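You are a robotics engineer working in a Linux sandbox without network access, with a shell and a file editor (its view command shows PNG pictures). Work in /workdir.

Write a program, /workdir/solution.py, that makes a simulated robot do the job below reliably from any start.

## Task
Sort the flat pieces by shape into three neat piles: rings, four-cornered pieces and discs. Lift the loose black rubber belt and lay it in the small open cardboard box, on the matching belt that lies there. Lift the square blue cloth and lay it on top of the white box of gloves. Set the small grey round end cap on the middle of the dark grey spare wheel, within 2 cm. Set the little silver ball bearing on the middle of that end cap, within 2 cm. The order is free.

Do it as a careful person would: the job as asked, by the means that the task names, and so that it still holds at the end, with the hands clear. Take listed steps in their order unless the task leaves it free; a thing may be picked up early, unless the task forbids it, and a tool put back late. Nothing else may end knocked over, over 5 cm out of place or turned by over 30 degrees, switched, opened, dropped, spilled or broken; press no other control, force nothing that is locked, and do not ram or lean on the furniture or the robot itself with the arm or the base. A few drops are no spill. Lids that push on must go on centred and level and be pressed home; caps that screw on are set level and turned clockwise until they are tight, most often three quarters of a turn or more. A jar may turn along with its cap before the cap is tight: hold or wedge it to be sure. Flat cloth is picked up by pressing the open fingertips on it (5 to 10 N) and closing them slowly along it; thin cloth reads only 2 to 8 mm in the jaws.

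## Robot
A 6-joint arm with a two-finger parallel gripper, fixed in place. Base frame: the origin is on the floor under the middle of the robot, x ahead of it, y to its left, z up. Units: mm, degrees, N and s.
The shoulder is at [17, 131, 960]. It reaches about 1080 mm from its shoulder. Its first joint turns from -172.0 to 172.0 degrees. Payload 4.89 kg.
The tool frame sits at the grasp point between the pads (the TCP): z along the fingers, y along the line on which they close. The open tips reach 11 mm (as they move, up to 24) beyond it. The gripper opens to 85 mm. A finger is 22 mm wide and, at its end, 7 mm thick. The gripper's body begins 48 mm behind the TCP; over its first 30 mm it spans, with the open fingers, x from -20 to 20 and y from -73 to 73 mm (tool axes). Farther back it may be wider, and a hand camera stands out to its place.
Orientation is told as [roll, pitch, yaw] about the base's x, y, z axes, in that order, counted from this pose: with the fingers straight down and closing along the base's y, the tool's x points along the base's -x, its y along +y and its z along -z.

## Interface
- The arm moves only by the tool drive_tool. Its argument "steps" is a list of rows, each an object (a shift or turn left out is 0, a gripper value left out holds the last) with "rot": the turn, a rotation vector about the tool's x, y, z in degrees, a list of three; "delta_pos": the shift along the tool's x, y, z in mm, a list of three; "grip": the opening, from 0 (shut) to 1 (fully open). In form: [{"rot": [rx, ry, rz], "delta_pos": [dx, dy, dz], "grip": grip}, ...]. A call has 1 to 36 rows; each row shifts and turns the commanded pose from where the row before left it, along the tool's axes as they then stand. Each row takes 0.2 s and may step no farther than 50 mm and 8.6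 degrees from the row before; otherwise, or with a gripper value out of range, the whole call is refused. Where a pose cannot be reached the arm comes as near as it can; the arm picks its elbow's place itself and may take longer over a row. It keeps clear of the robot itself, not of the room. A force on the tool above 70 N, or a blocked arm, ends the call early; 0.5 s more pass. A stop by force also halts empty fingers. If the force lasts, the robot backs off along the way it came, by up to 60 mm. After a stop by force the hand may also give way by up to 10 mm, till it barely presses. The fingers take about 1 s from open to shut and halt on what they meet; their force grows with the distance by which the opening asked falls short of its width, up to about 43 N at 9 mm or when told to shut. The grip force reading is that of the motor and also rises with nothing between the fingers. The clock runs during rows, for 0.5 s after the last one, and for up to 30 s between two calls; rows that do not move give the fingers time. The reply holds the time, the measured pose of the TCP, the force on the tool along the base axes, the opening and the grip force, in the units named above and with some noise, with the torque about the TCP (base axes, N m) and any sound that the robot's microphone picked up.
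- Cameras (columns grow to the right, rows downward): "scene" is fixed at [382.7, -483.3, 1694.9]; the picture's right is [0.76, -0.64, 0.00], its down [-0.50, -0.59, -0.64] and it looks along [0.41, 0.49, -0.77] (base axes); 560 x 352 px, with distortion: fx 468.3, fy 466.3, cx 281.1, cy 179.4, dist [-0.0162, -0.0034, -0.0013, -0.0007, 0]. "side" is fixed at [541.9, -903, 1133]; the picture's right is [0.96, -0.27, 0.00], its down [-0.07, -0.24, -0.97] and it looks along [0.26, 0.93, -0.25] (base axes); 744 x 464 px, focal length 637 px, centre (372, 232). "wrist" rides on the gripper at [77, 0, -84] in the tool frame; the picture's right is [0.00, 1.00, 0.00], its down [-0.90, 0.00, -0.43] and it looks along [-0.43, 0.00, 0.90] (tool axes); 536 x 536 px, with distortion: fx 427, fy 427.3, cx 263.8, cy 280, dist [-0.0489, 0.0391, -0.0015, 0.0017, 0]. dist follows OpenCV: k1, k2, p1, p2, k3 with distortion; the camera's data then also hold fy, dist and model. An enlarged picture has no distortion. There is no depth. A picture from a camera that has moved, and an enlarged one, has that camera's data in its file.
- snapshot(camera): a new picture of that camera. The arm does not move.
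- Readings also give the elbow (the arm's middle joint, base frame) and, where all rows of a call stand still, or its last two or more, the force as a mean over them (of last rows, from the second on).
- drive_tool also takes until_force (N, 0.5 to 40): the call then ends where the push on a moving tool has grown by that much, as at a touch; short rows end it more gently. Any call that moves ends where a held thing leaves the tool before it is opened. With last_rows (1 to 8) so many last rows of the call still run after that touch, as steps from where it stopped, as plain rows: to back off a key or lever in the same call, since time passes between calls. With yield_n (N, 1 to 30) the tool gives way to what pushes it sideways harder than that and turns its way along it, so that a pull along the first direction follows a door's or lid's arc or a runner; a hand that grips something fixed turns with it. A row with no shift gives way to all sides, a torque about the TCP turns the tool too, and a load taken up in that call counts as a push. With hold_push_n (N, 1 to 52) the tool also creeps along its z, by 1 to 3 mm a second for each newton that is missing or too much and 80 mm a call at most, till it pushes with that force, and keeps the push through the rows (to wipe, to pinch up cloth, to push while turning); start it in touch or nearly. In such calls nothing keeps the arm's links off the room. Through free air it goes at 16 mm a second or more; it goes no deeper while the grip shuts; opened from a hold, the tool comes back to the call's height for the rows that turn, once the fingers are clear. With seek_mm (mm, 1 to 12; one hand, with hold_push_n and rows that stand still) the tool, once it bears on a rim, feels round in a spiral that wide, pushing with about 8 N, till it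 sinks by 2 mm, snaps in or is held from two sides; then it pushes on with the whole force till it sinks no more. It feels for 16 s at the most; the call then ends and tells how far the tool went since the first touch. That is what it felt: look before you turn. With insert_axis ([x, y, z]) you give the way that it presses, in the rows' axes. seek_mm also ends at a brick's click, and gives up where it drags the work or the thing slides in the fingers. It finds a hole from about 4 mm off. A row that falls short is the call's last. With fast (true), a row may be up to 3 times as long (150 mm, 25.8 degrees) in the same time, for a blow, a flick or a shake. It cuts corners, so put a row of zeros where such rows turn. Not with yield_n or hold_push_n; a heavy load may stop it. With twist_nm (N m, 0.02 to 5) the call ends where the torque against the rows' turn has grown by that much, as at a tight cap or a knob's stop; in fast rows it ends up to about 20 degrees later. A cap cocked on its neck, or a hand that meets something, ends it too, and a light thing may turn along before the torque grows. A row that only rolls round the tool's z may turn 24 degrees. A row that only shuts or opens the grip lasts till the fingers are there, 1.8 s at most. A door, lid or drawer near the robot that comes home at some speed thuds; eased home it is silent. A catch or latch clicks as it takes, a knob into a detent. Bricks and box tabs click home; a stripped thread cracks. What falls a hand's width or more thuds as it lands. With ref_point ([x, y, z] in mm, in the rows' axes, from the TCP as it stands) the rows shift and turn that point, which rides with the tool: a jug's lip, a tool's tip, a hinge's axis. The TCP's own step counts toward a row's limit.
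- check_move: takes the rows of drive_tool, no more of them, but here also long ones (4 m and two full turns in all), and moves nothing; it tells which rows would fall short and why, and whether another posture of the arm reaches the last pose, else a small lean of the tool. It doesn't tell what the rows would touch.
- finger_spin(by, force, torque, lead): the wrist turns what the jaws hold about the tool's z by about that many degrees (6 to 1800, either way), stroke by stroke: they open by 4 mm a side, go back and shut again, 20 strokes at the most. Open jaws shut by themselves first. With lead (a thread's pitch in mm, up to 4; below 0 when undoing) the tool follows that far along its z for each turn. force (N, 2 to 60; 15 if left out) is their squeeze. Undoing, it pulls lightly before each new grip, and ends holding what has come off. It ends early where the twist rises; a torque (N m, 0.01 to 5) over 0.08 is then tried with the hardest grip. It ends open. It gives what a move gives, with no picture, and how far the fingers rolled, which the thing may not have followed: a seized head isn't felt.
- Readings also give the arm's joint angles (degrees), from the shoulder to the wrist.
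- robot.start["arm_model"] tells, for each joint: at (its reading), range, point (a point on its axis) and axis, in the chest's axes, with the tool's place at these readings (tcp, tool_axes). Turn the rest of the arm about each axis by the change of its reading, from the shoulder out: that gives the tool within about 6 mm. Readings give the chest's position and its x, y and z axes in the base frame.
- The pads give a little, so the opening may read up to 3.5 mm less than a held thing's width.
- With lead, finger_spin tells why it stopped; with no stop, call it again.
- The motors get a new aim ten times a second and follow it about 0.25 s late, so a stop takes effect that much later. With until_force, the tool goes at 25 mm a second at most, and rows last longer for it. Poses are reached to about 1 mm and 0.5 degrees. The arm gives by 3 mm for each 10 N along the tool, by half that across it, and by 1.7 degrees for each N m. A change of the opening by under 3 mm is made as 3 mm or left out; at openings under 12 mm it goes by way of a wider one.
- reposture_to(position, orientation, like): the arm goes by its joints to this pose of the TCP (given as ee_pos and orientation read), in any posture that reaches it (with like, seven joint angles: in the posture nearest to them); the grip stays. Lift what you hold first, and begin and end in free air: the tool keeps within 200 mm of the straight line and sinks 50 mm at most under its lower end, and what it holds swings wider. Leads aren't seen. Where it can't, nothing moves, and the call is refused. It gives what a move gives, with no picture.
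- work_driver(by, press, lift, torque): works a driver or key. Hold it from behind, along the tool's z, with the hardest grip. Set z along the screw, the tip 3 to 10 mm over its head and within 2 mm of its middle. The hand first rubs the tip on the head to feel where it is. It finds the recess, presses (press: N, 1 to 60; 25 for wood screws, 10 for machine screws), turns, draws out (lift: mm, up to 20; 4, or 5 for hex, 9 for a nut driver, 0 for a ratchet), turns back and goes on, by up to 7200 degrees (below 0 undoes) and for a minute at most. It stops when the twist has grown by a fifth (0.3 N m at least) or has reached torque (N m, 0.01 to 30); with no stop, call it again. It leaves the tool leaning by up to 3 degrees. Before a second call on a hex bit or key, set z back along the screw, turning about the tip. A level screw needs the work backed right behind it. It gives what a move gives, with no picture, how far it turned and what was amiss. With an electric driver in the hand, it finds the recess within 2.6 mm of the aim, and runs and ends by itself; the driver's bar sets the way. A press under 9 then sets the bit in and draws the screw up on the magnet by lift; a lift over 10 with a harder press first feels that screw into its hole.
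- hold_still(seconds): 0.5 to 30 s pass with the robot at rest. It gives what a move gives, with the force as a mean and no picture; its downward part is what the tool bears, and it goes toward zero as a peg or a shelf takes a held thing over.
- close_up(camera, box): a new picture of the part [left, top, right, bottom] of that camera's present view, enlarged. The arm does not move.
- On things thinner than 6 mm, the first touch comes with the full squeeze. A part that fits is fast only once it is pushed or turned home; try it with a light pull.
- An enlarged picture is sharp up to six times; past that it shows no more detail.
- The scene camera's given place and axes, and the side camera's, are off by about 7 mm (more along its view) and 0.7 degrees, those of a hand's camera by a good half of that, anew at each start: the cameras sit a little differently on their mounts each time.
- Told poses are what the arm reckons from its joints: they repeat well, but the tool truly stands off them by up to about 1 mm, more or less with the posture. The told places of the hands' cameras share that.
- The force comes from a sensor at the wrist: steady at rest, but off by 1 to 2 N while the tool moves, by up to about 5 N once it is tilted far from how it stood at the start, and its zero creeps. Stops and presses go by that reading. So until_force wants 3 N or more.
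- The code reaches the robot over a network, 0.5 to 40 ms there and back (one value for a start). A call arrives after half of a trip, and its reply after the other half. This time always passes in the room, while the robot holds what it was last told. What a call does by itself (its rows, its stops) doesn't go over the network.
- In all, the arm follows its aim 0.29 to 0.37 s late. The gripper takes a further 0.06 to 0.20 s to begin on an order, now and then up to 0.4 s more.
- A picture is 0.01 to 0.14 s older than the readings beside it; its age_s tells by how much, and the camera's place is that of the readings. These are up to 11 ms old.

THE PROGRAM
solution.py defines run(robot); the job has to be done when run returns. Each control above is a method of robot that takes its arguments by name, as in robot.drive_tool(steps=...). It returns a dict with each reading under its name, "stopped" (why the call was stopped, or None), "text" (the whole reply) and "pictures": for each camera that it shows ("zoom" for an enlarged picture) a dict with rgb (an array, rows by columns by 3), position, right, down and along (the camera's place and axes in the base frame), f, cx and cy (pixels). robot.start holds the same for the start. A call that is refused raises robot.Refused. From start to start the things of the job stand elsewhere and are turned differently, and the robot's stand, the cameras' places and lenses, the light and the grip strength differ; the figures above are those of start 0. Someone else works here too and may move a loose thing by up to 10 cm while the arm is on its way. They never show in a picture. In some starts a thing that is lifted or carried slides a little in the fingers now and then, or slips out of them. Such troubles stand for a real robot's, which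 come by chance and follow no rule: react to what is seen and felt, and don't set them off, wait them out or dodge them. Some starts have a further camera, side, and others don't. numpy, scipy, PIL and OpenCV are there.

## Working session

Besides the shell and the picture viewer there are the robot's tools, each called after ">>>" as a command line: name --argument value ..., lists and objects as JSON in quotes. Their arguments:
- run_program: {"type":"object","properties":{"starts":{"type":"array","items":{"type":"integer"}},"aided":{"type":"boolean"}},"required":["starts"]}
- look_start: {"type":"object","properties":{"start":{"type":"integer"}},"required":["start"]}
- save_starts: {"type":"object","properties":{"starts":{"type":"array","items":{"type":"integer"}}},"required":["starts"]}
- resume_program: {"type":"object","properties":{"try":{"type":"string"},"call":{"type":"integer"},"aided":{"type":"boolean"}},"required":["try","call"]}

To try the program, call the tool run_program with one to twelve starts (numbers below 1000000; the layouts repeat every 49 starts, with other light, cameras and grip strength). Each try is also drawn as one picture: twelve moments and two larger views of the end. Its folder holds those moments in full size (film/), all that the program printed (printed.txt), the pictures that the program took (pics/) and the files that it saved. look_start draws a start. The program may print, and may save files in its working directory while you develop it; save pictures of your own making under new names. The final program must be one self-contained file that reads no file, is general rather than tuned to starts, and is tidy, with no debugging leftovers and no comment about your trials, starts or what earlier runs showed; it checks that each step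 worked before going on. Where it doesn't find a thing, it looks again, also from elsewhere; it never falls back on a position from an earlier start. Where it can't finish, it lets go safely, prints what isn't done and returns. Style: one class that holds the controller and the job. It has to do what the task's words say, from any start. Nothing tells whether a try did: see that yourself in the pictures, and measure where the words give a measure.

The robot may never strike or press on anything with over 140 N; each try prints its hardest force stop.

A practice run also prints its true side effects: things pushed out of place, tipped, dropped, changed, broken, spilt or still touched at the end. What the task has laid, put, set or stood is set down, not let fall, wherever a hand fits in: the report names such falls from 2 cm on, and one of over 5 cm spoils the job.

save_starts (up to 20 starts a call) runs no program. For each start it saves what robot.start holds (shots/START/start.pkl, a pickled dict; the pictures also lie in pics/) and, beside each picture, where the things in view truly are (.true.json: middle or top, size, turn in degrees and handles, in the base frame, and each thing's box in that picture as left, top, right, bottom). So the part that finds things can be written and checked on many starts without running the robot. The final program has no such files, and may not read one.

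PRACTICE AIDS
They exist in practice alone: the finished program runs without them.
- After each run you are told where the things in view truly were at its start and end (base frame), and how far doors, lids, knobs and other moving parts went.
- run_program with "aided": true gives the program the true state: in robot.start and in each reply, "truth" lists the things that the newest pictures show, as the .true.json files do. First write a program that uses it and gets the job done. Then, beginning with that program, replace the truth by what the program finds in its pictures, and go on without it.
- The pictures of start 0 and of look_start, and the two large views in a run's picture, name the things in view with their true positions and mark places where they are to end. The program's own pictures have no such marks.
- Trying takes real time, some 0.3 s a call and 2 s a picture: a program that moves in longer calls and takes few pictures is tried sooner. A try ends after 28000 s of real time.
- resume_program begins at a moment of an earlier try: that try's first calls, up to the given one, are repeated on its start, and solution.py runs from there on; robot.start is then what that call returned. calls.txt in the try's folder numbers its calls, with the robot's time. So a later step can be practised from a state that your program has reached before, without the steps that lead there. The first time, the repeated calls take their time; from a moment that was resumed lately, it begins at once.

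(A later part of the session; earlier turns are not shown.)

```bash
cd /workdir && ls && cat mk.sh && cat src/a_head.py
```

```text
dev
mk.sh
pics
runs
shots
solution.py
src
start0
v
#!/bin/sh
cd /workdir; cat src/a_head.py src/b_see.py src/c_job.py > solution.py; [ "$1" = final ] || cat dev/tail.py >> solution.py; python -c "import ast;ast.parse(open('solution.py').read())"; wc -l solution.py
"""Bench job for one arm: cap on the wheel, bearing on the cap, belt into its box, cloth on the glove box.

Lengths are in mm and angles in degrees, in the robot's base frame. A hand pose is
[x, y, z, yaw, lean ahead, lean left], where x, y, z is the point between the shut fingertips.
"""
from itertools import product
from types import SimpleNamespace

import cv2
import numpy as np
from scipy.optimize import least_squares
from scipy.spatial.transform import Rotation

UP = np.array([0.0, 0.0, 1.0])
HANGING = np.diag([-1.0, 1.0, -1.0])
TIP = 24.5
PAD_HALF = 11.0
CAMERA_PLACE = np.array([77.0, 0.0, -84.0])
CAMERA_AIM = np.array([-0.38, 0.0, 0.925])
FULL_OPENING = 85.0
OPENINGS = {"cap": 47.0, "bearing": 36.0, "belt": 26.0, "cloth": 28.0}
LEANS = (0, 4, -4, 8, -8, 12, -12, 16, -16, 20, -20, 25, -25)

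WHEEL = SimpleNamespace(radius=50.5, height=23.0)
CAP = SimpleNamespace(radius=17.5, height=15.0, flange=3.0, boss=14.0)
BEARING = SimpleNamespace(radius=11.0, height=7.0, bore=4.0)
BELT = SimpleNamespace(radius=53.5, height=12.0)
BELT_BOX = SimpleNamespace(side=125.0, height=32.0, floor=4.0, lid_reach=108.0, lid_rise=64.0)
GLOVE_BOX = SimpleNamespace(length=215.0, width=122.0, height=66.0)
CLOTH = SimpleNamespace(side=225.0, height=4.0)
ROUND_THINGS = {"wheel": WHEEL, "cap": CAP, "bearing": BEARING}
STACK = tuple(ROUND_THINGS)


# ---------------------------------------------------------------- geometry

def way(angle):
    """Level unit vector at this angle."""
    return np.array([np.cos(np.radians(angle)), np.sin(np.radians(angle)), 0.0])


def angle_of(vector):
    return float(np.degrees(np.arctan2(vector[1], vector[0])))


def wrap(angle, period=360.0):
    return (angle + period / 2) % period - period / 2


def apart(a, b):
    """Level distance between two points."""
    return float(np.hypot(a[0] - b[0], a[1] - b[1]))


def at_height(point, height):
    return np.array([point[0], point[1], height], float)


def ramp(value, low, high):
    return np.clip((value - low) / (high - low), 0.0, 1.0)


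def pose_of(tip, yaw, ahead=0.0, left=0.0):
    return np.array([*tip, yaw, ahead, left], float)


def raised(pose, height):
    return pose + np.array([0, 0, height, 0, 0, 0])


def frame_of(pose):
    """The TCP and the tool's axes at a hand pose."""
    turn = Rotation.from_euler("z", pose[3], degrees=True)
    lean = Rotation.from_rotvec([pose[5], -pose[4], 0.0], degrees=True)
    axes = (turn * lean).as_matrix() @ HANGING
    return pose[:3] - TIP * axes[:, 2], axes


def tip_shortfall(opening):
    """By how much the fingertips draw back as the jaws open."""
    return 13.5 * (opening / FULL_OPENING) ** 2.7


def finger_blocks(opening):
    """The corners, in the tool's frame, of blocks that enclose the two fingers."""
    half, end = opening / 2, TIP - tip_shortfall(opening)
    pad = [(-12, 12), (half - 1, half + 9), (end + 1, end - 40)]
    link = [(-15, 15), (half + 4, half + 20), (end - 14, end - 70)]
    knuckle = [(-20, 20), (half - 2, 80), (end - 42, end - 75)]
    return [np.array(list(product(*block))) * [1, side, 1] for block in (pad, link, knuckle) for side in (1, -1)]


def hand_points(opening):
    """Points, in the tool's frame, on the edges of the fingers, the gripper's body and the hand camera."""
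    half, end = opening / 2, TIP - tip_shortfall(opening)
    profile = np.array([(11, half, end), (11, half + 7, end), (11, half + 9, end - 14), (14, half + 17, end - 18),
                        (18, half + 28, end - 44), (20, max(half + 30, 58), -48), (20, 0, -48)])
    edge = np.vstack([np.linspace(a, b, int(np.linalg.norm(b - a) / 5) + 2) for a, b in zip(profile, profile[1:])])
    fingers = [edge * [x, y, 1] for x in (1, -1) for y in (1, -1)]
    palm = list(product((-38, 0, 38), (-38, 0, 38), [-78]))
    camera = list(product((55, 80, 105), (-30, 0, 30), (-68, -100)))
    return np.vstack([*fingers, palm, camera])


def block_gap(points, centre, yaw, length, width):
    """Level distance of points from a rectangle; below zero inside it."""
    offsets = points - centre
    return np.maximum(np.abs(offsets @ way(yaw)) - length / 2, np.abs(offsets @ way(yaw + 90)) - width / 2)


def lid_of(box, points):
    """The points' level distance from the belt box's open lid, and the lid's height beside them."""
    middle = box.place + way(box.yaw) * (BELT_BOX.side + BELT_BOX.lid_reach) / 2
    rise = ramp((points - middle) @ way(box.yaw), -BELT_BOX.lid_reach / 2, BELT_BOX.lid_reach / 2)
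    return (block_gap(points, middle, box.yaw, BELT_BOX.lid_reach, BELT_BOX.side),
            box.place[2] + BELT_BOX.height + BELT_BOX.lid_rise * rise)


def solids_of(name, thing, points):
    """For each solid part of a thing: the points' level distance from it, and the heights of its foot and top."""
    radius = np.linalg.norm(points[..., :2] - thing.place[:2], axis=-1)
    foot = thing.place[2]
    if name in ROUND_THINGS:
        yield radius - ROUND_THINGS[name].radius, foot, foot + ROUND_THINGS[name].height
    elif name == "belt":
        yield np.abs(radius - BELT.radius) - 2, foot, foot + BELT.height
    elif name == "cloth":
        yield block_gap(points, thing.place, thing.yaw, CLOTH.side, CLOTH.side), foot, foot + CLOTH.height
    elif name == "glove box":
        yield block_gap(points, thing.place, thing.yaw, GLOVE_BOX.length, GLOVE_BOX.width), foot, foot + GLOVE_BOX.height
    elif name == "belt box":
        walls = block_gap(points, thing.place, thing.yaw, BELT_BOX.side, BELT_BOX.side)
        yield np.abs(walls + 1) - 1, foot, foot + BELT_BOX.height
        gap, height = lid_of(thing, points)
        yield gap, height - 2, height
```

```bash
cd /workdir && cat src/b_see.py
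```

```text
# ---------------------------------------------------------------- pictures

def camera_of(picture, mount=np.zeros(6)):
    """Place, axes and lens of a picture's camera, corrected by a shift and a turn on its mount."""
    axes = np.array([picture["right"], picture["down"], picture["along"]], float).T
    lens = np.array([[picture["f"], 0, picture["cx"]], [0, picture.get("fy", picture["f"]), picture["cy"]], [0, 0, 1.0]])
    return SimpleNamespace(eye=np.array(picture["position"]) + axes @ mount[:3],
                           axes=axes @ Rotation.from_rotvec(mount[3:6], degrees=True).as_matrix(),
                           lens=lens, bend=np.array(picture.get("dist", np.zeros(5)), float))


def project(camera, points):
    """Pixels of points; what lies far outside the field of view lands far outside the picture."""
    local = (points - camera.eye) @ camera.axes
    depth = np.maximum(local[..., 2], 1.0)
    x, y = local[..., 0] / depth, local[..., 1] / depth
    k1, k2, p1, p2, k3 = camera.bend
    square = np.minimum(x * x + y * y, 1.5)
    scale = 1 + square * (k1 + square * (k2 + square * k3))
    near_x, near_y = np.clip(x, -1.2, 1.2), np.clip(y, -1.2, 1.2)
    bent_x = x * scale + 2 * p1 * near_x * near_y + p2 * (square + 2 * near_x ** 2)
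    bent_y = y * scale + 2 * p2 * near_x * near_y + p1 * (square + 2 * near_y ** 2)
    return np.stack([bent_x, bent_y], -1) * np.diag(camera.lens)[:2] + camera.lens[:2, 2]


def rays_of(camera, pixels):
    """Lines of sight through pixels, in the camera's own axes."""
    flat = cv2.undistortPoints(np.asarray(pixels, float).reshape(-1, 1, 2), camera.lens, camera.bend)[:, 0]
    return np.column_stack([flat, np.ones(len(flat))])


def cast(camera, rays, height):
    """Where lines of sight meet a level plane."""
    lines = rays @ camera.axes.T
    return camera.eye + lines * ((height - camera.eye[2]) / lines[:, 2])[:, None]


def matched_rays(first, second):
    """Pairs of lines of sight to the same specks in two pictures."""
    sift = cv2.SIFT_create(3000, contrastThreshold=0.015)
    (spots_a, looks_a), (spots_b, looks_b) = (
        sift.detectAndCompute(cv2.cvtColor(picture["rgb"], cv2.COLOR_RGB2GRAY), None) for picture in (first, second))
    if min(len(spots_a), len(spots_b)) < 10:
        return None
    good = [a for a, b in cv2.BFMatcher().knnMatch(looks_a, looks_b, k=2) if a.distance < 0.8 * b.distance]
    if len(good) < 10:
        return None
    return (first, rays_of(camera_of(first), [spots_a[m.queryIdx].pt for m in good]),
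            second, rays_of(camera_of(second), [spots_b[m.trainIdx].pt for m in good]))


def fit_mount_and_bench(matches):
    """The camera's mounting error and the bench's height under which the specks of the bench top line up."""
    def gaps(guess):
        return np.vstack([cast(camera_of(a, guess), rays_a, guess[6]) - cast(camera_of(b, guess), rays_b, guess[6])
                          for a, rays_a, b, rays_b in matches])[:, :2]

    def fitting(guess, limit):
        return np.linalg.norm(gaps(guess), axis=1) < limit

    guess = max((np.append(np.zeros(6), height) for height in np.arange(300.0, 1000.0, 4.0)),
                key=lambda trial: fitting(trial, 5).sum())
    for limit in (18, 5, 1.5):
        keep = fitting(guess, limit)
        guess = least_squares(lambda g: np.concatenate([gaps(g)[keep].ravel(), g[:3] / 8, g[3:6] / 0.8]),
                              guess, loss="soft_l1", f_scale=0.5).x
    return guess[:6], guess[6], int(fitting(guess, 1.5).sum())


def light_and_warmth(rgb):
    """Log brightness and log red-to-blue ratio of each pixel."""
    logs = np.log(cv2.GaussianBlur(rgb.astype(np.float32), (0, 0), 0.8) + 6)
    return logs.mean(axis=2), logs[..., 0] - logs[..., 2]


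def cork_warmth(pictures):
    """The warmth of the bench top, which is what most of the grainy parts of the pictures show."""
    samples = []
    for picture in pictures:
        light, warmth = light_and_warmth(picture["rgb"])
        grain = cv2.blur(np.abs(light - cv2.GaussianBlur(light, (0, 0), 3)), (15, 15))
        samples.append(warmth[grain > np.median(grain)])
    return float(np.median(np.concatenate(samples)))


def view_of(picture, mount, warmth_of_cork, hidden=()):
    """A picture as three layers: brightness over the cork's, coolness over the cork's, and what isn't hidden."""
    view = camera_of(picture, mount)
    light, warmth = light_and_warmth(picture["rgb"])
    cool = warmth_of_cork - warmth
    seen = np.zeros_like(light)
    seen[3:-3, 3:-3] = 1
    for corners in hidden:
        pixels = np.clip(project(view, corners), -4000, 4000).astype(np.int32)
        cv2.fillConvexPoly(seen, cv2.convexHull(pixels), 0)
    cork = (np.abs(cool) < 0.06) & (seen > 0)
    view.layers = np.dstack([light - np.median(light[cork] if cork.sum() > 500 else light), cool, seen])
    return view


def plan_of(view, centre, reach, pitch=1.0):
    """The view laid flat on the level plane through centre: rows run along x and columns along y."""
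    count = int(np.ceil(reach / pitch))
    steps = np.arange(-count, count + 1) * pitch
    points = centre + np.dstack(np.meshgrid(steps, steps, [0.0], indexing="ij"))
    layers = cv2.remap(view.layers, project(view, points).astype(np.float32), None, cv2.INTER_LINEAR)
    light, cool, seen = cv2.split(layers)
    seen = (seen > 0.99).astype(np.float32)
    edges = 0
    for layer in (light / 0.06, cool / 0.03):
        along_x, along_y = np.gradient(layer)
        edges = edges + (along_x + 1j * along_y) ** 2
    edges = cv2.erode(seen, None) * edges / (np.abs(edges) + 1)
    blue = ramp(cool, 0.8, 1.1)
    return SimpleNamespace(points=points, pitch=pitch, light=light, cool=cool, seen=seen, edges=edges,
                           blue=blue * seen, pale=ramp(cool, 0.06, 0.16) * (1 - blue) * seen)


def spread(layer, kernel):
    return cv2.filter2D(np.float32(layer), -1, np.float32(kernel), borderType=cv2.BORDER_CONSTANT)


def ring_mean(plan, layer, inner, outer):
    """For each place, the mean of a layer over what is seen of the ring about it."""
    count = int(outer / plan.pitch) + 1
    radius = np.hypot(*np.mgrid[-count:count + 1, -count:count + 1]) * plan.pitch
    ring = (radius >= inner) & (radius <= outer)
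    return spread(layer * plan.seen, ring) / np.maximum(spread(plan.seen, ring), 0.4 * ring.sum())


def circle(radius):
    return radius * np.exp(1j * np.linspace(0, 2 * np.pi, int(12 * radius), endpoint=False))


def polygon(corners):
    return np.concatenate([np.linspace(a, b, int(2 * abs(b - a)) + 1, endpoint=False)
                           for a, b in zip(corners, np.roll(corners, -1))])


def rectangle(length, width, yaw):
    corners = np.array([1, -1, -1, 1]) * length / 2 + 1j * np.array([1, 1, -1, -1]) * width / 2
    return polygon(corners * np.exp(1j * np.radians(yaw)))


def outline_match(plan, outline):
    """For each place, the share of an outline about it (points as x + iy) along which edges run."""
    tangent = np.roll(outline, -1) - np.roll(outline, 1)
    count = int(np.abs(outline).max() / plan.pitch) + 1
    cells = np.round(outline / plan.pitch) + count * (1 + 1j)
    kernel = np.zeros((2 * count + 1,) * 2, complex)
    np.add.at(kernel, (cells.real.astype(int), cells.imag.astype(int)), -(tangent / np.abs(tangent)) ** 2 / len(outline))
    return spread(plan.edges.real, kernel.real) + spread(plan.edges.imag, kernel.imag)


def peak(plan, score, near, within, yaw=0.0):
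    """The best place of a score map within so far of near, as a thing that stands at near's height."""
    score = score * (np.linalg.norm(plan.points[..., :2] - near[:2], axis=2) <= within)
    row, column = np.unravel_index(np.argmax(score), score.shape)
    window = np.s_[max(row - 3, 0):row + 4, max(column - 3, 0):column + 4]
    weight = np.maximum(score[window] - 0.85 * score[row, column], 0) + 1e-9
    place = np.average(plan.points[window].reshape(-1, 3), axis=0, weights=weight.ravel())
    return SimpleNamespace(place=at_height(place, near[2]), yaw=yaw, score=float(score[row, column]))


# ---------------------------------------------------------------- the things in a view
# Each finder looks within so far of near for a thing whose foot is at near's height,
# and gives its best guess with a score from 0 to 1.

def find_wheel(view, near, within):
    plan = plan_of(view, near + UP * WHEEL.height, within + 60, 1.5)
    grey = plan.pale * ramp(plan.cool, 0.2, 0.3) * ramp(-plan.light, -0.2, 0.1) * ramp(plan.light, -1.6, -1.2)
    score = ramp(outline_match(plan, circle(WHEEL.radius - 0.5)), 0, 0.8) * ring_mean(plan, grey, 25, 46)
    return peak(plan, score, near, within)


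def find_cap(view, near, within):
    plan = plan_of(view, near + UP * CAP.flange / 2, within + 25)
    grey = plan.pale * ramp(plan.cool, 0.15, 0.28) * ramp(plan.light, -1.3, -0.9)
    cap = peak(plan, outline_match(plan, circle(CAP.radius)) * ring_mean(plan, grey, 0, 15), near, within)
    top = plan_of(view, cap.place + UP * CAP.height, 14, 0.5)
    cap.yaw = max(range(0, 90, 2), key=lambda yaw: peak(
        top, outline_match(top, rectangle(CAP.boss, CAP.boss, yaw)), cap.place, 2).score)
    return cap


def find_bearing(view, near, within):
    plan = plan_of(view, near + UP * BEARING.height, within + 16, 1.0 if within > 60 else 0.5)
    bore = ramp(ring_mean(plan, plan.light, 6, 9.5) - ring_mean(plan, plan.light, 0, 3), 0.15, 0.5)
    edges = 0.6 * outline_match(plan, circle(BEARING.radius - 0.3)) + 0.4 * outline_match(plan, circle(BEARING.bore))
    steel = ring_mean(plan, plan.pale * ramp(plan.light, -1.6, -1.2), 6, 9.5)
    return peak(plan, edges * bore * steel, near, within)


def dark_lines(plan):
    """Thin things that are much darker than what lies on both sides of them."""
    size = 2 * int(12 / plan.pitch) + 1
    lit = np.where(plan.seen > 0, plan.light, -3).astype(np.float32)
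    depth = cv2.morphologyEx(lit, cv2.MORPH_BLACKHAT, cv2.getStructuringElement(cv2.MORPH_ELLIPSE, (size, size)))
    return ramp(depth, 0.3, 0.8) * ramp(-plan.light, 0.4, 0.8) * plan.seen


def find_belt(view, near, within):
    plan = plan_of(view, near + UP * BELT.height / 2, within + 70, 1.5)
    lines = dark_lines(plan)
    ring = ring_mean(plan, lines, BELT.radius - 2, BELT.radius + 2) - ring_mean(plan, lines, 0, 42)
    return peak(plan, ring * ramp(ring_mean(plan, plan.pale, 0, 42), 0.9, 0.6), near, within)


def belt_box_corners(box):
    """The four corners of the rim and the four of the lid, which stands open towards the box's yaw."""
    out, side = way(box.yaw) * BELT_BOX.side / 2, way(box.yaw + 90) * BELT_BOX.side / 2
    rim = box.place + UP * BELT_BOX.height + np.array([out + side, side - out, -out - side, out - side])
    lid = way(box.yaw) * BELT_BOX.lid_reach + UP * BELT_BOX.lid_rise
    return rim, np.array([rim[0], rim[3], rim[3] + lid, rim[0] + lid])


def find_belt_box(view, near, within):
    plan = plan_of(view, near + UP * (BELT_BOX.floor + BELT.height / 2), within + 70, 1.5)
    dark = ramp(-plan.light, 0.5, 1.0)
    card = plan.pale * ramp(plan.light, -0.5, -0.1)
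    ring = peak(plan, ring_mean(plan, dark, BELT.radius - 2, BELT.radius + 2) * ring_mean(plan, card, 0, 42),
                near, within)
    top = plan_of(view, ring.place + UP * BELT_BOX.height, 100, 1.5)
    box = max((peak(top, outline_match(top, rectangle(BELT_BOX.side - 1, BELT_BOX.side - 1, yaw)), ring.place, 12, yaw)
               for yaw in range(0, 90, 2)), key=lambda guess: guess.score)

    def lid_seen(yaw):
        hinge_a, hinge_b, _, edge = belt_box_corners(SimpleNamespace(place=box.place, yaw=yaw))[1]
        shares = np.linspace(0.1, 0.9, 12)
        points = hinge_a + shares[:, None, None] * (hinge_b - hinge_a) + shares[:, None] * (edge - hinge_a)
        light, cool, seen = cv2.split(cv2.remap(view.layers, np.float32(project(view, points)), None, cv2.INTER_LINEAR))
        return np.mean(seen * (2 * ramp(cool, 0.06, 0.16) * ramp(cool, 0.5, 0.4) * ramp(light, -0.4, -0.1) - 1))

    box.yaw = max(box.yaw + np.arange(0, 360, 90), key=lid_seen)
    box.score = float(np.sqrt(max(box.score * ring.score, 0)))
    return box


def find_glove_box(view, near, within):
    plan = plan_of(view, near + UP * GLOVE_BOX.height, within + 130, 2.5)
    white = ring_mean(plan, plan.pale * ramp(plan.light, -0.1, 0.15), 0, 55)
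    printed = ring_mean(plan, ramp(plan.cool, 0.3, 0.5), 0, 60)
    inside = ramp(white, 0.2, 0.7) * ramp(printed, 0, 0.05)
    rough = peak(plan, inside, near, within)
    if rough.score < 0.3:
        return SimpleNamespace(place=near, yaw=0.0, score=0.0)
    return max((peak(plan, inside * outline_match(plan, rectangle(GLOVE_BOX.length, GLOVE_BOX.width, yaw)), near, within, yaw)
                for yaw in range(0, 180, 2)), key=lambda guess: guess.score)


def find_cloth(view, near, within):
    plan = plan_of(view, near + UP * CLOTH.height, within + 180, 2.0)
    blue = cv2.morphologyEx(np.uint8(plan.blue > 0.5), cv2.MORPH_OPEN, np.ones((7, 7)))
    count, labels, stats, _ = cv2.connectedComponentsWithStats(blue)
    if count < 2:
        return SimpleNamespace(place=near, yaw=0.0, score=0.0)
    points = plan.points[labels == 1 + np.argmax(stats[1:, cv2.CC_STAT_AREA])]
    share = len(points) * plan.pitch ** 2 / CLOTH.side ** 2
    return SimpleNamespace(place=at_height(points.mean(axis=0), near[2]), yaw=cv2.minAreaRect(np.float32(points[:, :2]))[2],
                           score=float(min(share, 1.0) ** 0.4), share=share, points=points)


FINDERS = {"belt box": find_belt_box, "glove box": find_glove_box, "wheel": find_wheel, "belt": find_belt,
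           "cap": find_cap, "bearing": find_bearing, "cloth": find_cloth}
SURE = {"belt box": 0.45, "glove box": 0.45, "wheel": 0.5, "belt": 0.6, "cap": 0.55, "bearing": 0.55, "cloth": 0.4}
```

```bash
cd /workdir && cat src/c_job.py
```

```text
# ---------------------------------------------------------------- the controller and the job

class BenchJob:
    """Finds the things with the hand camera and does the four steps, checking each.

    A step that goes wrong raises RuntimeError; the hand is then made safe and the step is begun anew.
    """

    def __init__(self, robot):
        self.robot = robot
        self.things = {}
        self.held = None
        self.opening = FULL_OPENING
        self.blocked = []
        self.mount = self.bench = self.cork = None
        self.note(robot.start)
        self.measure_arm(robot.start)

    # ------------------------------------------------------------ the arm

    def measure_arm(self, start):
        model = start["arm_model"]
        base, shoulder, _, elbow, wrist, bend, flange = np.array(model["point"])
        side, roll = np.array(model["axis"][1]), np.array(model["axis"][6])
        centre = flange + roll * ((bend - flange) @ roll)
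        self.hub = np.array(start["chest position"]) + base @ np.array(start["chest axes"])
        self.side_offset = (centre - base) @ side
        self.wrist_length = np.linalg.norm(centre - bend)
        self.tool_length = np.linalg.norm(centre - model["tcp"])
        self.span = 0.984 * sum(np.linalg.norm(np.cross(link, side)) for link in (elbow - shoulder, wrist - elbow))

    def note(self, reply):
        """Take in a reply's readings."""
        self.width = reply["grip_width"]
        self.tcp = np.array(reply["ee_pos"], float)
        self.axes = Rotation.from_euler("xyz", reply["orientation"], degrees=True).as_matrix() @ HANGING
        fingers = self.axes[:, 2]
        swing = Rotation.align_vectors([fingers], [-UP])[0]
        rough = reply["joint angles"][0] - reply["joint angles"][-1]
        yaw = rough + wrap(angle_of(-swing.inv().apply(self.axes[:, 0])) - rough)
        lean = swing.as_rotvec(degrees=True)
        self.pose = pose_of(self.tcp + TIP * fingers, yaw, -lean @ way(yaw + 90), lean @ way(yaw))

    def heading(self, point):
        return angle_of(point[:2] - self.hub[:2])

    def hand_at(self, tip, yaw, ahead=0.0, left=0.0):
        """A hand pose whose yaw is counted the short way round from the arm's heading."""
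        return pose_of(tip, self.heading(tip) + wrap(yaw - self.heading(tip)), ahead, left)

    def reaches(self, pose):
        tcp, axes = frame_of(pose)
        centre = tcp - self.tool_length * axes[:, 2] - self.hub
        side = way(angle_of(centre) + 90 - np.degrees(np.arcsin(min(1, self.side_offset / np.hypot(*centre[:2])))))
        out = np.cross(axes[:, 2], side)
        wrist = centre - self.side_offset * side - self.wrist_length * out / np.linalg.norm(out)
        return np.linalg.norm(wrist) <= self.span

    def in_reach(self, pose):
        """The pose with as much outward lean added as the arm needs to get there."""
        outward = way(self.heading(pose) - 8 - pose[3])[:2]
        for lean in range(56):
            leaning = np.concatenate([pose[:4], pose[4:] + lean * outward])
            if self.reaches(leaning):
                return leaning
        raise RuntimeError("it is out of reach")

    def drive(self, rows, **options):
        """Send rows to the arm; tell whether a touch that was asked for ended them."""
        for first in range(0, len(rows), 36):
            reply = self.robot.drive_tool(steps=rows[first:first + 36], **options)
            self.note(reply)
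            if self.held and self.width < self.held.least:
                name, self.held = self.held.name, None
                self.things[name].place, self.things[name].score = at_height(self.pose, self.bench), 0.0
                raise RuntimeError(f"the {name} slipped out of the fingers")
            if reply["stopped"] and "until_force" in options:
                return True
            if reply["stopped"]:
                raise RuntimeError(f"the arm {reply['stopped']}")
        return False

    def move(self, *poses, step=45.0, **options):
        """Go straight from pose to pose, by at most step a row."""
        rows, last, tcp, axes = [], self.pose, self.tcp, self.axes
        for pose in map(self.in_reach, poses):
            turn = abs(pose[3] - last[3]) + np.linalg.norm(pose[4:] - last[4:])
            count = int(np.ceil(max((np.linalg.norm(pose[:3] - last[:3]) + 0.2 * turn) / step, turn / 8, 1)))
            for share in np.arange(1, count + 1) / count:
                next_tcp, next_axes = frame_of(last + (pose - last) * share)
                rows.append({"rot": Rotation.from_matrix(axes.T @ next_axes).as_rotvec(degrees=True).tolist(),
                             "delta_pos": (axes.T @ (next_tcp - tcp)).tolist(), "grip": self.opening / FULL_OPENING})
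                tcp, axes = next_tcp, next_axes
            last = pose
        return self.drive(rows, **options)

    def set_jaws(self, opening):
        self.opening = opening
        self.drive([{"grip": opening / FULL_OPENING}])

    def feel_down(self, pose, beyond):
        """Go gently down to a pose and so far beyond it; give the height over it of the first touch, or None."""
        for height, step in ((8.0, 5.0), (-beyond, 1.5)):
            if self.pose[2] > pose[2] + height and self.move(raised(pose, height), step=step, until_force=3.5):
                return self.pose[2] - pose[2]
        return None

    # ------------------------------------------------------------ keeping clear of things

    def solids(self, points, without=()):
        for name, thing in self.things.items():
            if thing.score and name not in without and not (self.held and name == self.held.name):
                yield from solids_of(name, thing, points)

    def hand(self, pose, opening):
        tcp, axes = frame_of(pose)
        return tcp + hand_points(opening) @ axes.T

    def room(self, pose, opening, without=(), under=False):
        """The hand's least distance from the known things, if it comes from above or (under) from the side."""
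        points = self.hand(pose, opening)
        least = 100.0
        for gap, foot, top in self.solids(points, without):
            level = np.maximum(points[:, 2] - top, foot - points[:, 2] if under else -np.inf)
            least = min(least, np.maximum(gap, level).min())
        return least

    def above_things(self, pose):
        """The pose, raised until the hand is clear of the known things."""
        while self.room(self.in_reach(pose), max(self.opening, self.width)) < 3:
            pose = raised(pose, 10)
        return pose

    def safe_height(self, poses):
        """The fingertips' height at which the hand and its load clear everything near these poses."""
        height = self.bench
        for pose in poses:
            points = self.hand(pose, max(self.opening, self.width))
            if self.held:
                tcp, axes = frame_of(pose)
                points = np.vstack([points, tcp + self.held.points @ axes.T])
            height = max(height, (self.bench + pose[2] - points[:, 2]).max())
            for gap, _, top in self.solids(points):
                height = np.max((top + pose[2] - points[:, 2])[gap < 30], initial=height)
        return height + 15

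    def travel(self, goal):
        """Go up, over and down to a pose, as low as the things on the way allow."""
        goal, step = self.in_reach(goal), 25.0 if self.held else 45.0
        if apart(goal, self.pose) < 8 and np.abs(goal - self.pose)[3:].max() < 8:
            self.move(goal, step=step)
            return
        height = self.safe_height(np.linspace(self.pose, goal, 25))
        if not self.held and apart(goal, self.pose) > 60:
            height = max(height, self.bench + BELT_BOX.height + BELT_BOX.lid_rise + 20)
        self.move(*(raised(end, height - end[2]) for end in (self.pose, goal) if end[2] < height), goal, step=step)

    def effort(self, pose, room):
        """How awkward a pose is for a grasp or a release, with so much room around the hand."""
        twist = abs(pose[3] - self.heading(pose))
        return (0.2 * twist + 2 * max(twist - 110, 0) + 0.1 * abs(pose[3] - self.pose[3]) + 1.5 * abs(pose[4])
                + 2 * max(16 - room, 0) + 20 * max(5 - room, 0)
                + 1000 * (twist > 150 or not self.reaches(raised(pose, 45)))
                + 100 * sum(apart(pose, old) < 15 and abs(wrap(pose[3] - old[3], 180)) < 25 for old in self.blocked))

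    def easiest(self, poses, opening, without):
        """The least awkward of these poses, and its effort."""
        efforts = [self.effort(pose, self.room(pose, opening, without)) for pose in poses]
        return poses[int(np.argmin(efforts))], min(efforts)

    # ------------------------------------------------------------ looking

    def picture(self):
        """A picture of the hand camera, and the corners of the fingers that hide a part of it."""
        return (self.robot.snapshot(camera="wrist")["pictures"]["wrist"],
                [self.tcp + block @ self.axes.T for block in finger_blocks(self.width)])

    def look(self):
        picture, fingers = self.picture()
        return view_of(picture, self.mount, self.cork, fingers)

    def view_pose(self, point, height, turn=0.0, lean=0.0):
        """A pose with the fingertips so high over a point and the point a little above the picture's middle."""
        for extra in range(0, 60, 2):
            pose = pose_of(point + UP * height, self.heading(point) + turn, lean + extra)
            tcp, axes = frame_of(pose)
            eye, ray = tcp + axes @ CAMERA_PLACE, axes @ CAMERA_AIM
            pose[:2] += (point - eye - ray * (point[2] - eye[2]) / ray[2])[:2]
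            if self.reaches(pose):
                break
        return pose

    def sweep(self, radius=550.0, height=170.0, turn=0.0, lean=0.0):
        """Pictures from an arc over the bench, so far out from the shoulder and so high above it."""
        headings = sorted(np.linspace(-22, 50, 5), reverse=self.heading(self.pose) > 14)
        shots = []
        for heading in headings:
            goal = pose_of(self.hub + way(heading) * radius + UP * height, heading + turn, lean)
            self.move(raised(self.pose, 0 if shots else max(goal[2] - 100 - self.pose[2], 0)), goal)
            shots.append(self.picture())
        return shots

    def get_bearings(self):
        """Find the bench's height and the camera's true place from the cork's specks, then the things."""
        shots = self.sweep()
        pairs = [matched_rays(a, b) for (a, _), (b, _) in zip(shots, shots[1:])]
        if not any(pairs):
            raise RuntimeError("the bench can't be found")
        _, self.bench, _ = fit_mount_and_bench(list(filter(None, pairs)))
        spot = at_height(self.hub + way(14) * 690, self.bench)
        for turn, lean in ((-80, 10), (0, -20), (80, 10)):
            self.move(self.view_pose(spot, 180, turn, lean))
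            shots.append(self.picture())
        close = [picture for picture, _ in shots[-3:]]
        pairs += [matched_rays(close[k - 1], close[k]) for k in range(3)]
        self.mount, self.bench, specks = fit_mount_and_bench(list(filter(None, pairs)))
        if specks < 100:
            raise RuntimeError("the bench can't be made out")
        self.cork = cork_warmth(close)
        self.pick_out(FINDERS, shots)

    def pick_out(self, names, shots):
        """Note the best sighting of each of these things in some pictures; give the names of those found."""
        views = [view_of(picture, self.mount, self.cork, fingers) for picture, fingers in shots]
        found = []
        for name in names:
            best = max((self.sight(name, view, cast(view, UP[None], self.bench)[0], 450) for view in views),
                       key=lambda thing: thing.score)
            if best.score >= SURE[name]:
                self.things[name] = best
                found.append(name)
        return found

    def sight(self, name, view, near, within):
        """A view's best guess at a thing on the bench, or, for the small ones, on the wheel."""
        wheel = self.things.get("wheel")
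        if name in ("cap", "bearing") and wheel and apart(wheel.place, near) < within + WHEEL.radius:
            on_wheel = FINDERS[name](view, wheel.place + UP * WHEEL.height, WHEEL.radius)
            if on_wheel.score >= SURE[name]:
                return on_wheel
        return FINDERS[name](view, at_height(near, self.bench), within)

    def spot(self, name, view, within=130):
        """Note where a view shows a thing near its last place; tell whether it does."""
        thing = self.sight(name, view, self.things[name].place, within)
        if thing.score >= SURE[name]:
            self.things[name] = thing
        return thing.score >= SURE[name]

    def search(self, name):
        """Look for a thing from several sides around its last place, and then all over the bench."""
        if not self.held:
            self.opening = FULL_OPENING
        if name in self.things:
            for height, turn, lean in ((230, 0, 0), (170, 70, 10), (170, -70, 10)):
                self.travel(self.above_things(self.view_pose(self.things[name].place, height, turn, lean)))
                if self.spot(name, self.look(), 220):
                    return
        for arc in ({}, {"radius": 620, "height": 130, "turn": 70, "lean": 12},
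                    {"radius": 620, "height": 130, "turn": -70, "lean": 12}, {"radius": 760, "height": 130, "lean": -10}):
            if self.pick_out([name], self.sweep(**arc)):
                return
        raise RuntimeError(f"the {name} can't be found")

    def known(self, name):
        """A thing as last seen; it is looked for first if it hasn't been seen since it slipped, or not at all."""
        if name not in self.things or not self.things[name].score:
            self.search(name)
        return self.things[name]

    def home_in(self, name, pose_for, opening=FULL_OPENING):
        """Go to the pose that pose_for gives for a thing and look, until the thing is seen to be where it was."""
        for _ in range(6):
            before = self.known(name)
            if not self.held:
                self.opening = opening
            self.travel(self.above_things(pose_for(before)))
            if not self.spot(name, self.look()):
                self.search(name)
            if apart(self.things[name].place, before.place) < 6:
                return self.things[name]
        raise RuntimeError(f"the {name} isn't seen at the same place twice")

    def inspect(self, name, height):
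        """Make sure of a thing's place by a look from so high above it."""
        return self.home_in(name, lambda thing: self.view_pose(thing.place, height))

    # ------------------------------------------------------------ gripping and letting go

    def touch_down(self, grasp):
        """Feel for the surface under the open fingers; give the grasp at the height where shut ones just clear it."""
        self.travel(raised(grasp, min(self.pose[2] - grasp[2], 35)))
< truncated lines 293-295 >
...end(grasp)
            raise RuntimeError("the fingers didn't come down on the surface")
        return raised(grasp, height + tip_shortfall(self.opening) + 0.3)

    def shut_on(self, name, least, most, points):
        """Shut the jaws and check by their width that they hold the thing, of which points tell the extent."""
        if self.opening:
            self.set_jaws(0.0)
        if not least < self.width < most:
            raise RuntimeError(f"the fingers missed the {name}")
        self.held = SimpleNamespace(name=name, least=least, origin=self.pose.copy(),
                                    points=(np.array(points) - self.tcp) @ self.axes)

    def release(self, opening):
        self.held = None
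        self.set_jaws(opening)
        self.move(raised(self.pose, 45), step=15)

    def let_go(self):
        """Put back what the fingers hold, and get the hand clear."""
        if self.held:
            origin = self.held.origin
            self.travel(raised(origin, 60))
            self.feel_down(origin, 5)
        self.release(min(max(self.opening, self.width + 12), FULL_OPENING))

    # ------------------------------------------------------------ the cap and the bearing

    def small_grasps(self, name, thing, lean):
        """The poses with this lean that take the cap by the flats of its boss, or the bearing by its rim."""
        yaws = thing.yaw + np.arange(0, 360, 90) if name == "cap" else np.arange(0, 360, 15)
        return [self.hand_at(thing.place + UP * PAD_HALF * np.sin(np.radians(abs(lean))), yaw, lean) for yaw in yaws]

    def draw_out(self, name):
        """Reach in under the lid with leaning fingers and slide a small thing out into the open."""
        thing = self.inspect(name, 130)
        options = []
        for yaw, lean in product(range(0, 360, 15), (-42, -32, 32, 42)):
            inward = way(yaw) * np.sign(lean)
            tilt = np.radians(abs(lean))
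            grasp = self.hand_at(thing.place + PAD_HALF * (inward * np.cos(tilt) + UP * np.sin(tilt)) - inward * 2, yaw, lean)
            entry = np.concatenate([grasp[:3] - inward * 65, grasp[3:]])
            room = min(self.room(entry, OPENINGS[name], [name]),
                       *(self.room(pose, OPENINGS[name], [name], under=True) for pose in np.linspace(entry, grasp, 5)))
            options.append((self.effort(entry, room) + 1000 * (not self.reaches(grasp)), entry, grasp))
        _, entry, grasp = min(options, key=lambda option: option[0])
        self.opening = OPENINGS[name]
        self.travel(raised(entry, 35))
        lift = self.touch_down(entry)[2] - entry[2] + (CAP.flange + 1 if name == "cap" else 0)
        self.move(raised(entry, lift + 1))
        if self.move(raised(grasp, lift), step=5, until_force=4):
            self.blocked.append(entry)
        else:
            self.set_jaws(0.0)
        self.move(raised(entry, lift), step=6)
        thing.place = thing.place + entry[:3] - grasp[:3]
        self.release(OPENINGS[name])

    def pick_small(self, name, target):
        """Pick up the cap or the bearing, with a lean at which it can also be set down at target."""
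        def effort_with(lean):
            return (self.easiest(self.small_grasps(name, self.things[name], lean), OPENINGS[name], [name])[1]
                    + self.easiest(self.small_releases(target, lean), OPENINGS["bearing"], STACK)[1])

        def grasp_of(thing):
            return self.easiest(self.small_grasps(name, thing, min(LEANS, key=effort_with)), OPENINGS[name], [name])[0]

        if self.room(grasp_of(self.known(name)), OPENINGS[name], [name]) < 3 and "belt box" in self.things:
            if lid_of(self.things["belt box"], self.things[name].place)[0] < 30:
                self.draw_out(name)
        thing = self.home_in(name, lambda seen: raised(grasp_of(seen), 40), OPENINGS[name])
        grasp = self.touch_down(grasp_of(thing))
        self.move(raised(grasp, CAP.flange + 1 if name == "cap" else 0))
        radius = ROUND_THINGS[name].radius
        self.shut_on(name, 9, 2 * radius + 3, [thing.place + way(angle) * radius for angle in range(0, 360, 90)])
        self.move(raised(self.pose, 20), step=10)

    def small_releases(self, target, lean):
        return [self.hand_at(target + UP * PAD_HALF * np.sin(np.radians(abs(lean))), self.heading(target) + turn, lean)
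                for turn in range(-150, 151, 30)]

    def release_over(self, target):
        """The pose at which the foot of the held thing stands on target."""
        pose = self.easiest(self.small_releases(target, self.held.origin[4]), OPENINGS["bearing"], STACK)[0]
        tcp, axes = frame_of(self.in_reach(pose))
        pose[:3] += target - (tcp + axes @ self.held.points.mean(axis=0))
        return pose

    def check_seat(self, view):
        """Note how far the held bearing has slid between the pads."""
        foot = self.tcp + self.axes @ self.held.points.mean(axis=0)
        seen = find_bearing(view, foot, 12)
        if seen.score >= SURE["bearing"]:
            self.held.points = self.held.points + (seen.place - foot) @ self.axes

    def stack(self, name, support):
        """Set a small thing on the middle of its support."""
        def top_of(thing):
            return thing.place + UP * ROUND_THINGS[support].height

        self.pick_small(name, top_of(self.known(support)))
        for _ in range(3):
            self.home_in("wheel", lambda wheel: raised(self.release_over(
                wheel.place + UP * (WHEEL.height + (CAP.height if support == "cap" else 0))), 25))
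            if support == "cap":
                view = self.look()
                self.check_seat(view)
                self.things["cap"] = self.cap_on_wheel(view, 0.35)
            goal = self.release_over(top_of(self.things[support]))
            self.move(raised(goal, 14), step=10)
            height = self.feel_down(goal, 4)
            if height is not None and height < 11:
                self.things[name].place = top_of(self.things[support])
                self.release(self.width + 14)
                return
            self.move(raised(goal, 25), step=10)
        raise RuntimeError(f"the {name} doesn't come to rest on the {support}")

    def cap_on_wheel(self, view, least_score):
        cap = find_cap(view, self.things["wheel"].place + UP * WHEEL.height, 14)
        if cap.score < least_score:
            raise RuntimeError("the cap isn't on the middle of the wheel")
        return cap

    def set_cap(self):
        self.stack("cap", "wheel")

    def set_bearing(self):
        self.stack("bearing", "cap")

    def check_cap(self):
        """Give the view that shows the cap on the middle of the wheel."""
        self.inspect("wheel", 110)
        view = self.look()
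        self.things["cap"] = self.cap_on_wheel(view, 0.4)
        return view

    def check_bearing(self):
        view = self.check_cap()
        bearing = find_bearing(view, self.things["cap"].place + UP * CAP.height, 7)
        if bearing.score < SURE["bearing"]:
            raise RuntimeError("the bearing isn't on the middle of the cap")
        self.things["bearing"] = bearing

    # ------------------------------------------------------------ the belt

    def belt_pinches(self, centre, angles, hand, lean):
        """Poses that pinch the wall of a belt about centre at these angles, with the ring on the hand's given side."""
        lift = UP * PAD_HALF * np.sin(np.radians(abs(lean)))
        return [self.hand_at(centre + way(angle) * BELT.radius + lift, angle + 90 * hand, lean) for angle in angles]

    def belt_grasp(self, belt, hand, lean):
        return self.easiest(self.belt_pinches(belt.place, range(0, 360, 15), hand, lean), OPENINGS["belt"], ["belt"])

    def belt_release(self, box, hand, lean):
        """The best pinch in a corner of the box, where the fingers have room beside the belt."""
        seat = box.place + UP * (BELT_BOX.floor + BELT.height)
        return self.easiest(self.belt_pinches(seat, box.yaw + np.arange(45, 360, 90), hand, lean), 11, ["belt"])

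    def way_out(self, belt):
        """The shortest level shift that takes the belt out from under the lid."""
        ring = belt.place + np.array([way(angle) for angle in range(0, 360, 15)]) * BELT.radius
        shifts = (way(angle) * distance for distance in range(0, 130, 10) for angle in range(0, 360, 30))
        return next((shift for shift in shifts if lid_of(self.things["belt box"], ring + shift)[0].min() > 4), np.zeros(3))

    def box_belt(self):
        box = self.inspect("belt box", 160)

        def style_for(belt):
            return min(product((1, -1), LEANS),
                       key=lambda style: self.belt_grasp(belt, *style)[1] + self.belt_release(box, *style)[1])

        belt = self.home_in("belt", lambda seen: raised(self.belt_grasp(seen, *style_for(seen))[0], 85), OPENINGS["belt"])
        style = style_for(belt)
        self.move(raised(self.touch_down(self.belt_grasp(belt, *style)[0]), 0.7))
        inward = (belt.place - at_height(self.pose, belt.place[2])) / BELT.radius
        self.shut_on("belt", 0.6, 8, [belt.place + way(angle) * BELT.radius - UP * 30 * (1 + way(angle) @ inward)
                                      for angle in range(0, 360, 30)])
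        self.move(np.concatenate([self.pose[:3] + self.way_out(belt) + UP * 15, self.pose[3:]]), step=10)

        def on_the_way_in(box, ahead, height):
            pose = self.belt_release(box, *style)[0]
            pose[:3] += (box.place - at_height(pose, box.place[2])) / BELT.radius * ahead + UP * height
            return pose

        box = self.home_in("belt box", lambda seen: on_the_way_in(seen, 35, 110))
        path = [on_the_way_in(box, ahead, height) for ahead, height in ((35, 56), (20, 36), (5, 16), (0, 1))]
        self.travel(path[0])
        if self.move(*path[1:3], step=8, until_force=8) or (self.feel_down(path[3], 2) or 0) > 9:
            raise RuntimeError("the belt doesn't go down into the box")
        self.things["belt"].place = box.place + UP * (BELT_BOX.floor + BELT.height)
        self.release(11)

    def check_belt(self):
        self.inspect("belt box", 140)

    # ------------------------------------------------------------ the cloth

    def cloth_grasp(self, cloth):
        """The best pinch a little inside one of the cloth's corners, closing along its diagonal."""
        offsets = cloth.points - cloth.points.mean(axis=0)
        poses = []
        for angle in cloth.yaw + np.arange(45, 360, 90):
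            corner = offsets[np.argsort(offsets @ way(angle))[-12:]].mean(axis=0)
            tip = cloth.points.mean(axis=0) + corner - way(angle_of(corner)) * 38
            poses.append(self.hand_at(tip, angle_of(corner) - 90))
        return self.easiest(poses, OPENINGS["cloth"], ["cloth"])[0]

    def drape_poses(self, box):
        """The way along which the hanging cloth is drawn over a corner of the glove box and laid on its top."""
        top = box.place + UP * GLOVE_BOX.height

        def along(angle):
            return [self.hand_at(top + way(angle) * ahead + UP * height, angle - 90)
                    for ahead, height in ((-150, 230), (-130, 165), (-50, 142), (35, 78), (105, 10))]

        def effort(angle):
            beyond = max(apart(along(angle)[-1], self.hub) - 980, 0)
            return abs(wrap(angle - 35)) + beyond

        return along(min(box.yaw + np.arange(45, 360, 90), key=effort))

    def lay_cloth(self):
        self.known("glove box")
        cloth = self.inspect("cloth", 280)
        grasp = self.cloth_grasp(cloth)
        self.opening = OPENINGS["cloth"]
        self.travel(raised(grasp, 30))
        if not self.move(raised(grasp, -14), step=4, until_force=5):
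            raise RuntimeError("the fingers didn't come down on the cloth")
        self.drive([{"grip": max(share, 0) * OPENINGS["cloth"] / FULL_OPENING} for share in 1 - np.arange(10) / 7], hold_push_n=7)
        self.opening = 0.0
        self.shut_on("cloth", 0.8, 25, [self.pose[:3]])
        hanging = pose_of(cloth.place + UP * 330, grasp[3])
        self.move(grasp + (hanging - grasp) * [0.2, 0.2, 0.4, 0, 0, 0], hanging, step=30)

        def lookout(box):
            heading = self.heading(box.place)
            return self.hand_at(box.place - way(heading) * 240 + UP * 370, heading - 90, 0, 12)

        path = self.drape_poses(self.home_in("glove box", lookout))
        self.move(*path[:2], step=25)
        self.move(*path[2:4], step=15)
        self.move(path[4], step=10, until_force=6)
        self.held = None
        self.set_jaws(34)
        self.move(np.concatenate([self.pose[:3] - self.axes[:, 2] * 90, self.pose[3:]]), step=25)
        box = self.things["glove box"]
        self.things["cloth"].place, self.things["cloth"].yaw = box.place + UP * GLOVE_BOX.height, box.yaw

    def check_cloth(self):
        box = self.things["glove box"]
        top = box.place + UP * (GLOVE_BOX.height + CLOTH.height)
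        self.opening = FULL_OPENING
        self.travel(self.view_pose(top, 230))
        plan = plan_of(self.look(), top, 200, 2.0)
        on_top = block_gap(plan.points, top, box.yaw, GLOVE_BOX.length, GLOVE_BOX.width) < 0
        if plan.blue[on_top].mean() < 0.6:
            raise RuntimeError("the cloth doesn't lie on the glove box")

    # ------------------------------------------------------------ the job

    def fails(self, action):
        """Run an action; give what went wrong, or None."""
        try:
            action()
        except (RuntimeError, self.robot.Refused) as trouble:
            return str(trouble)
        return None

    def see_to(self, do, check):
        """Do a step until its check holds; give what is still wrong after the last try, or None."""
        for _ in range(5):
            trouble = self.fails(do)
            if trouble:
                self.fails(self.let_go)
            else:
                trouble = self.fails(check)
            if not trouble:
                break
        return trouble

    def run(self):
        steps = {"belt into its box": (self.box_belt, self.check_belt),
                 "cap on the wheel": (self.set_cap, self.check_cap),
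                 "bearing on the cap": (self.set_bearing, self.check_bearing),
                 "cloth on the glove box": (self.lay_cloth, self.check_cloth)}
        trouble = self.fails(self.get_bearings)
        if trouble:
            print(f"Nothing is done: {trouble}.")
            return
        undone = dict.fromkeys(steps, "not begun")
        for _ in range(3):
            for name in undone:
                self.see_to(*steps[name])
            undone = {name: trouble for name, (_, check) in steps.items() if (trouble := self.fails(check))}
            if not undone:
                break
        for name, trouble in undone.items():
            print(f"Not done: {name} ({trouble}).")
        if not undone:
            print("All four steps are done and checked.")


def run(robot):
    BenchJob(robot).run()
```

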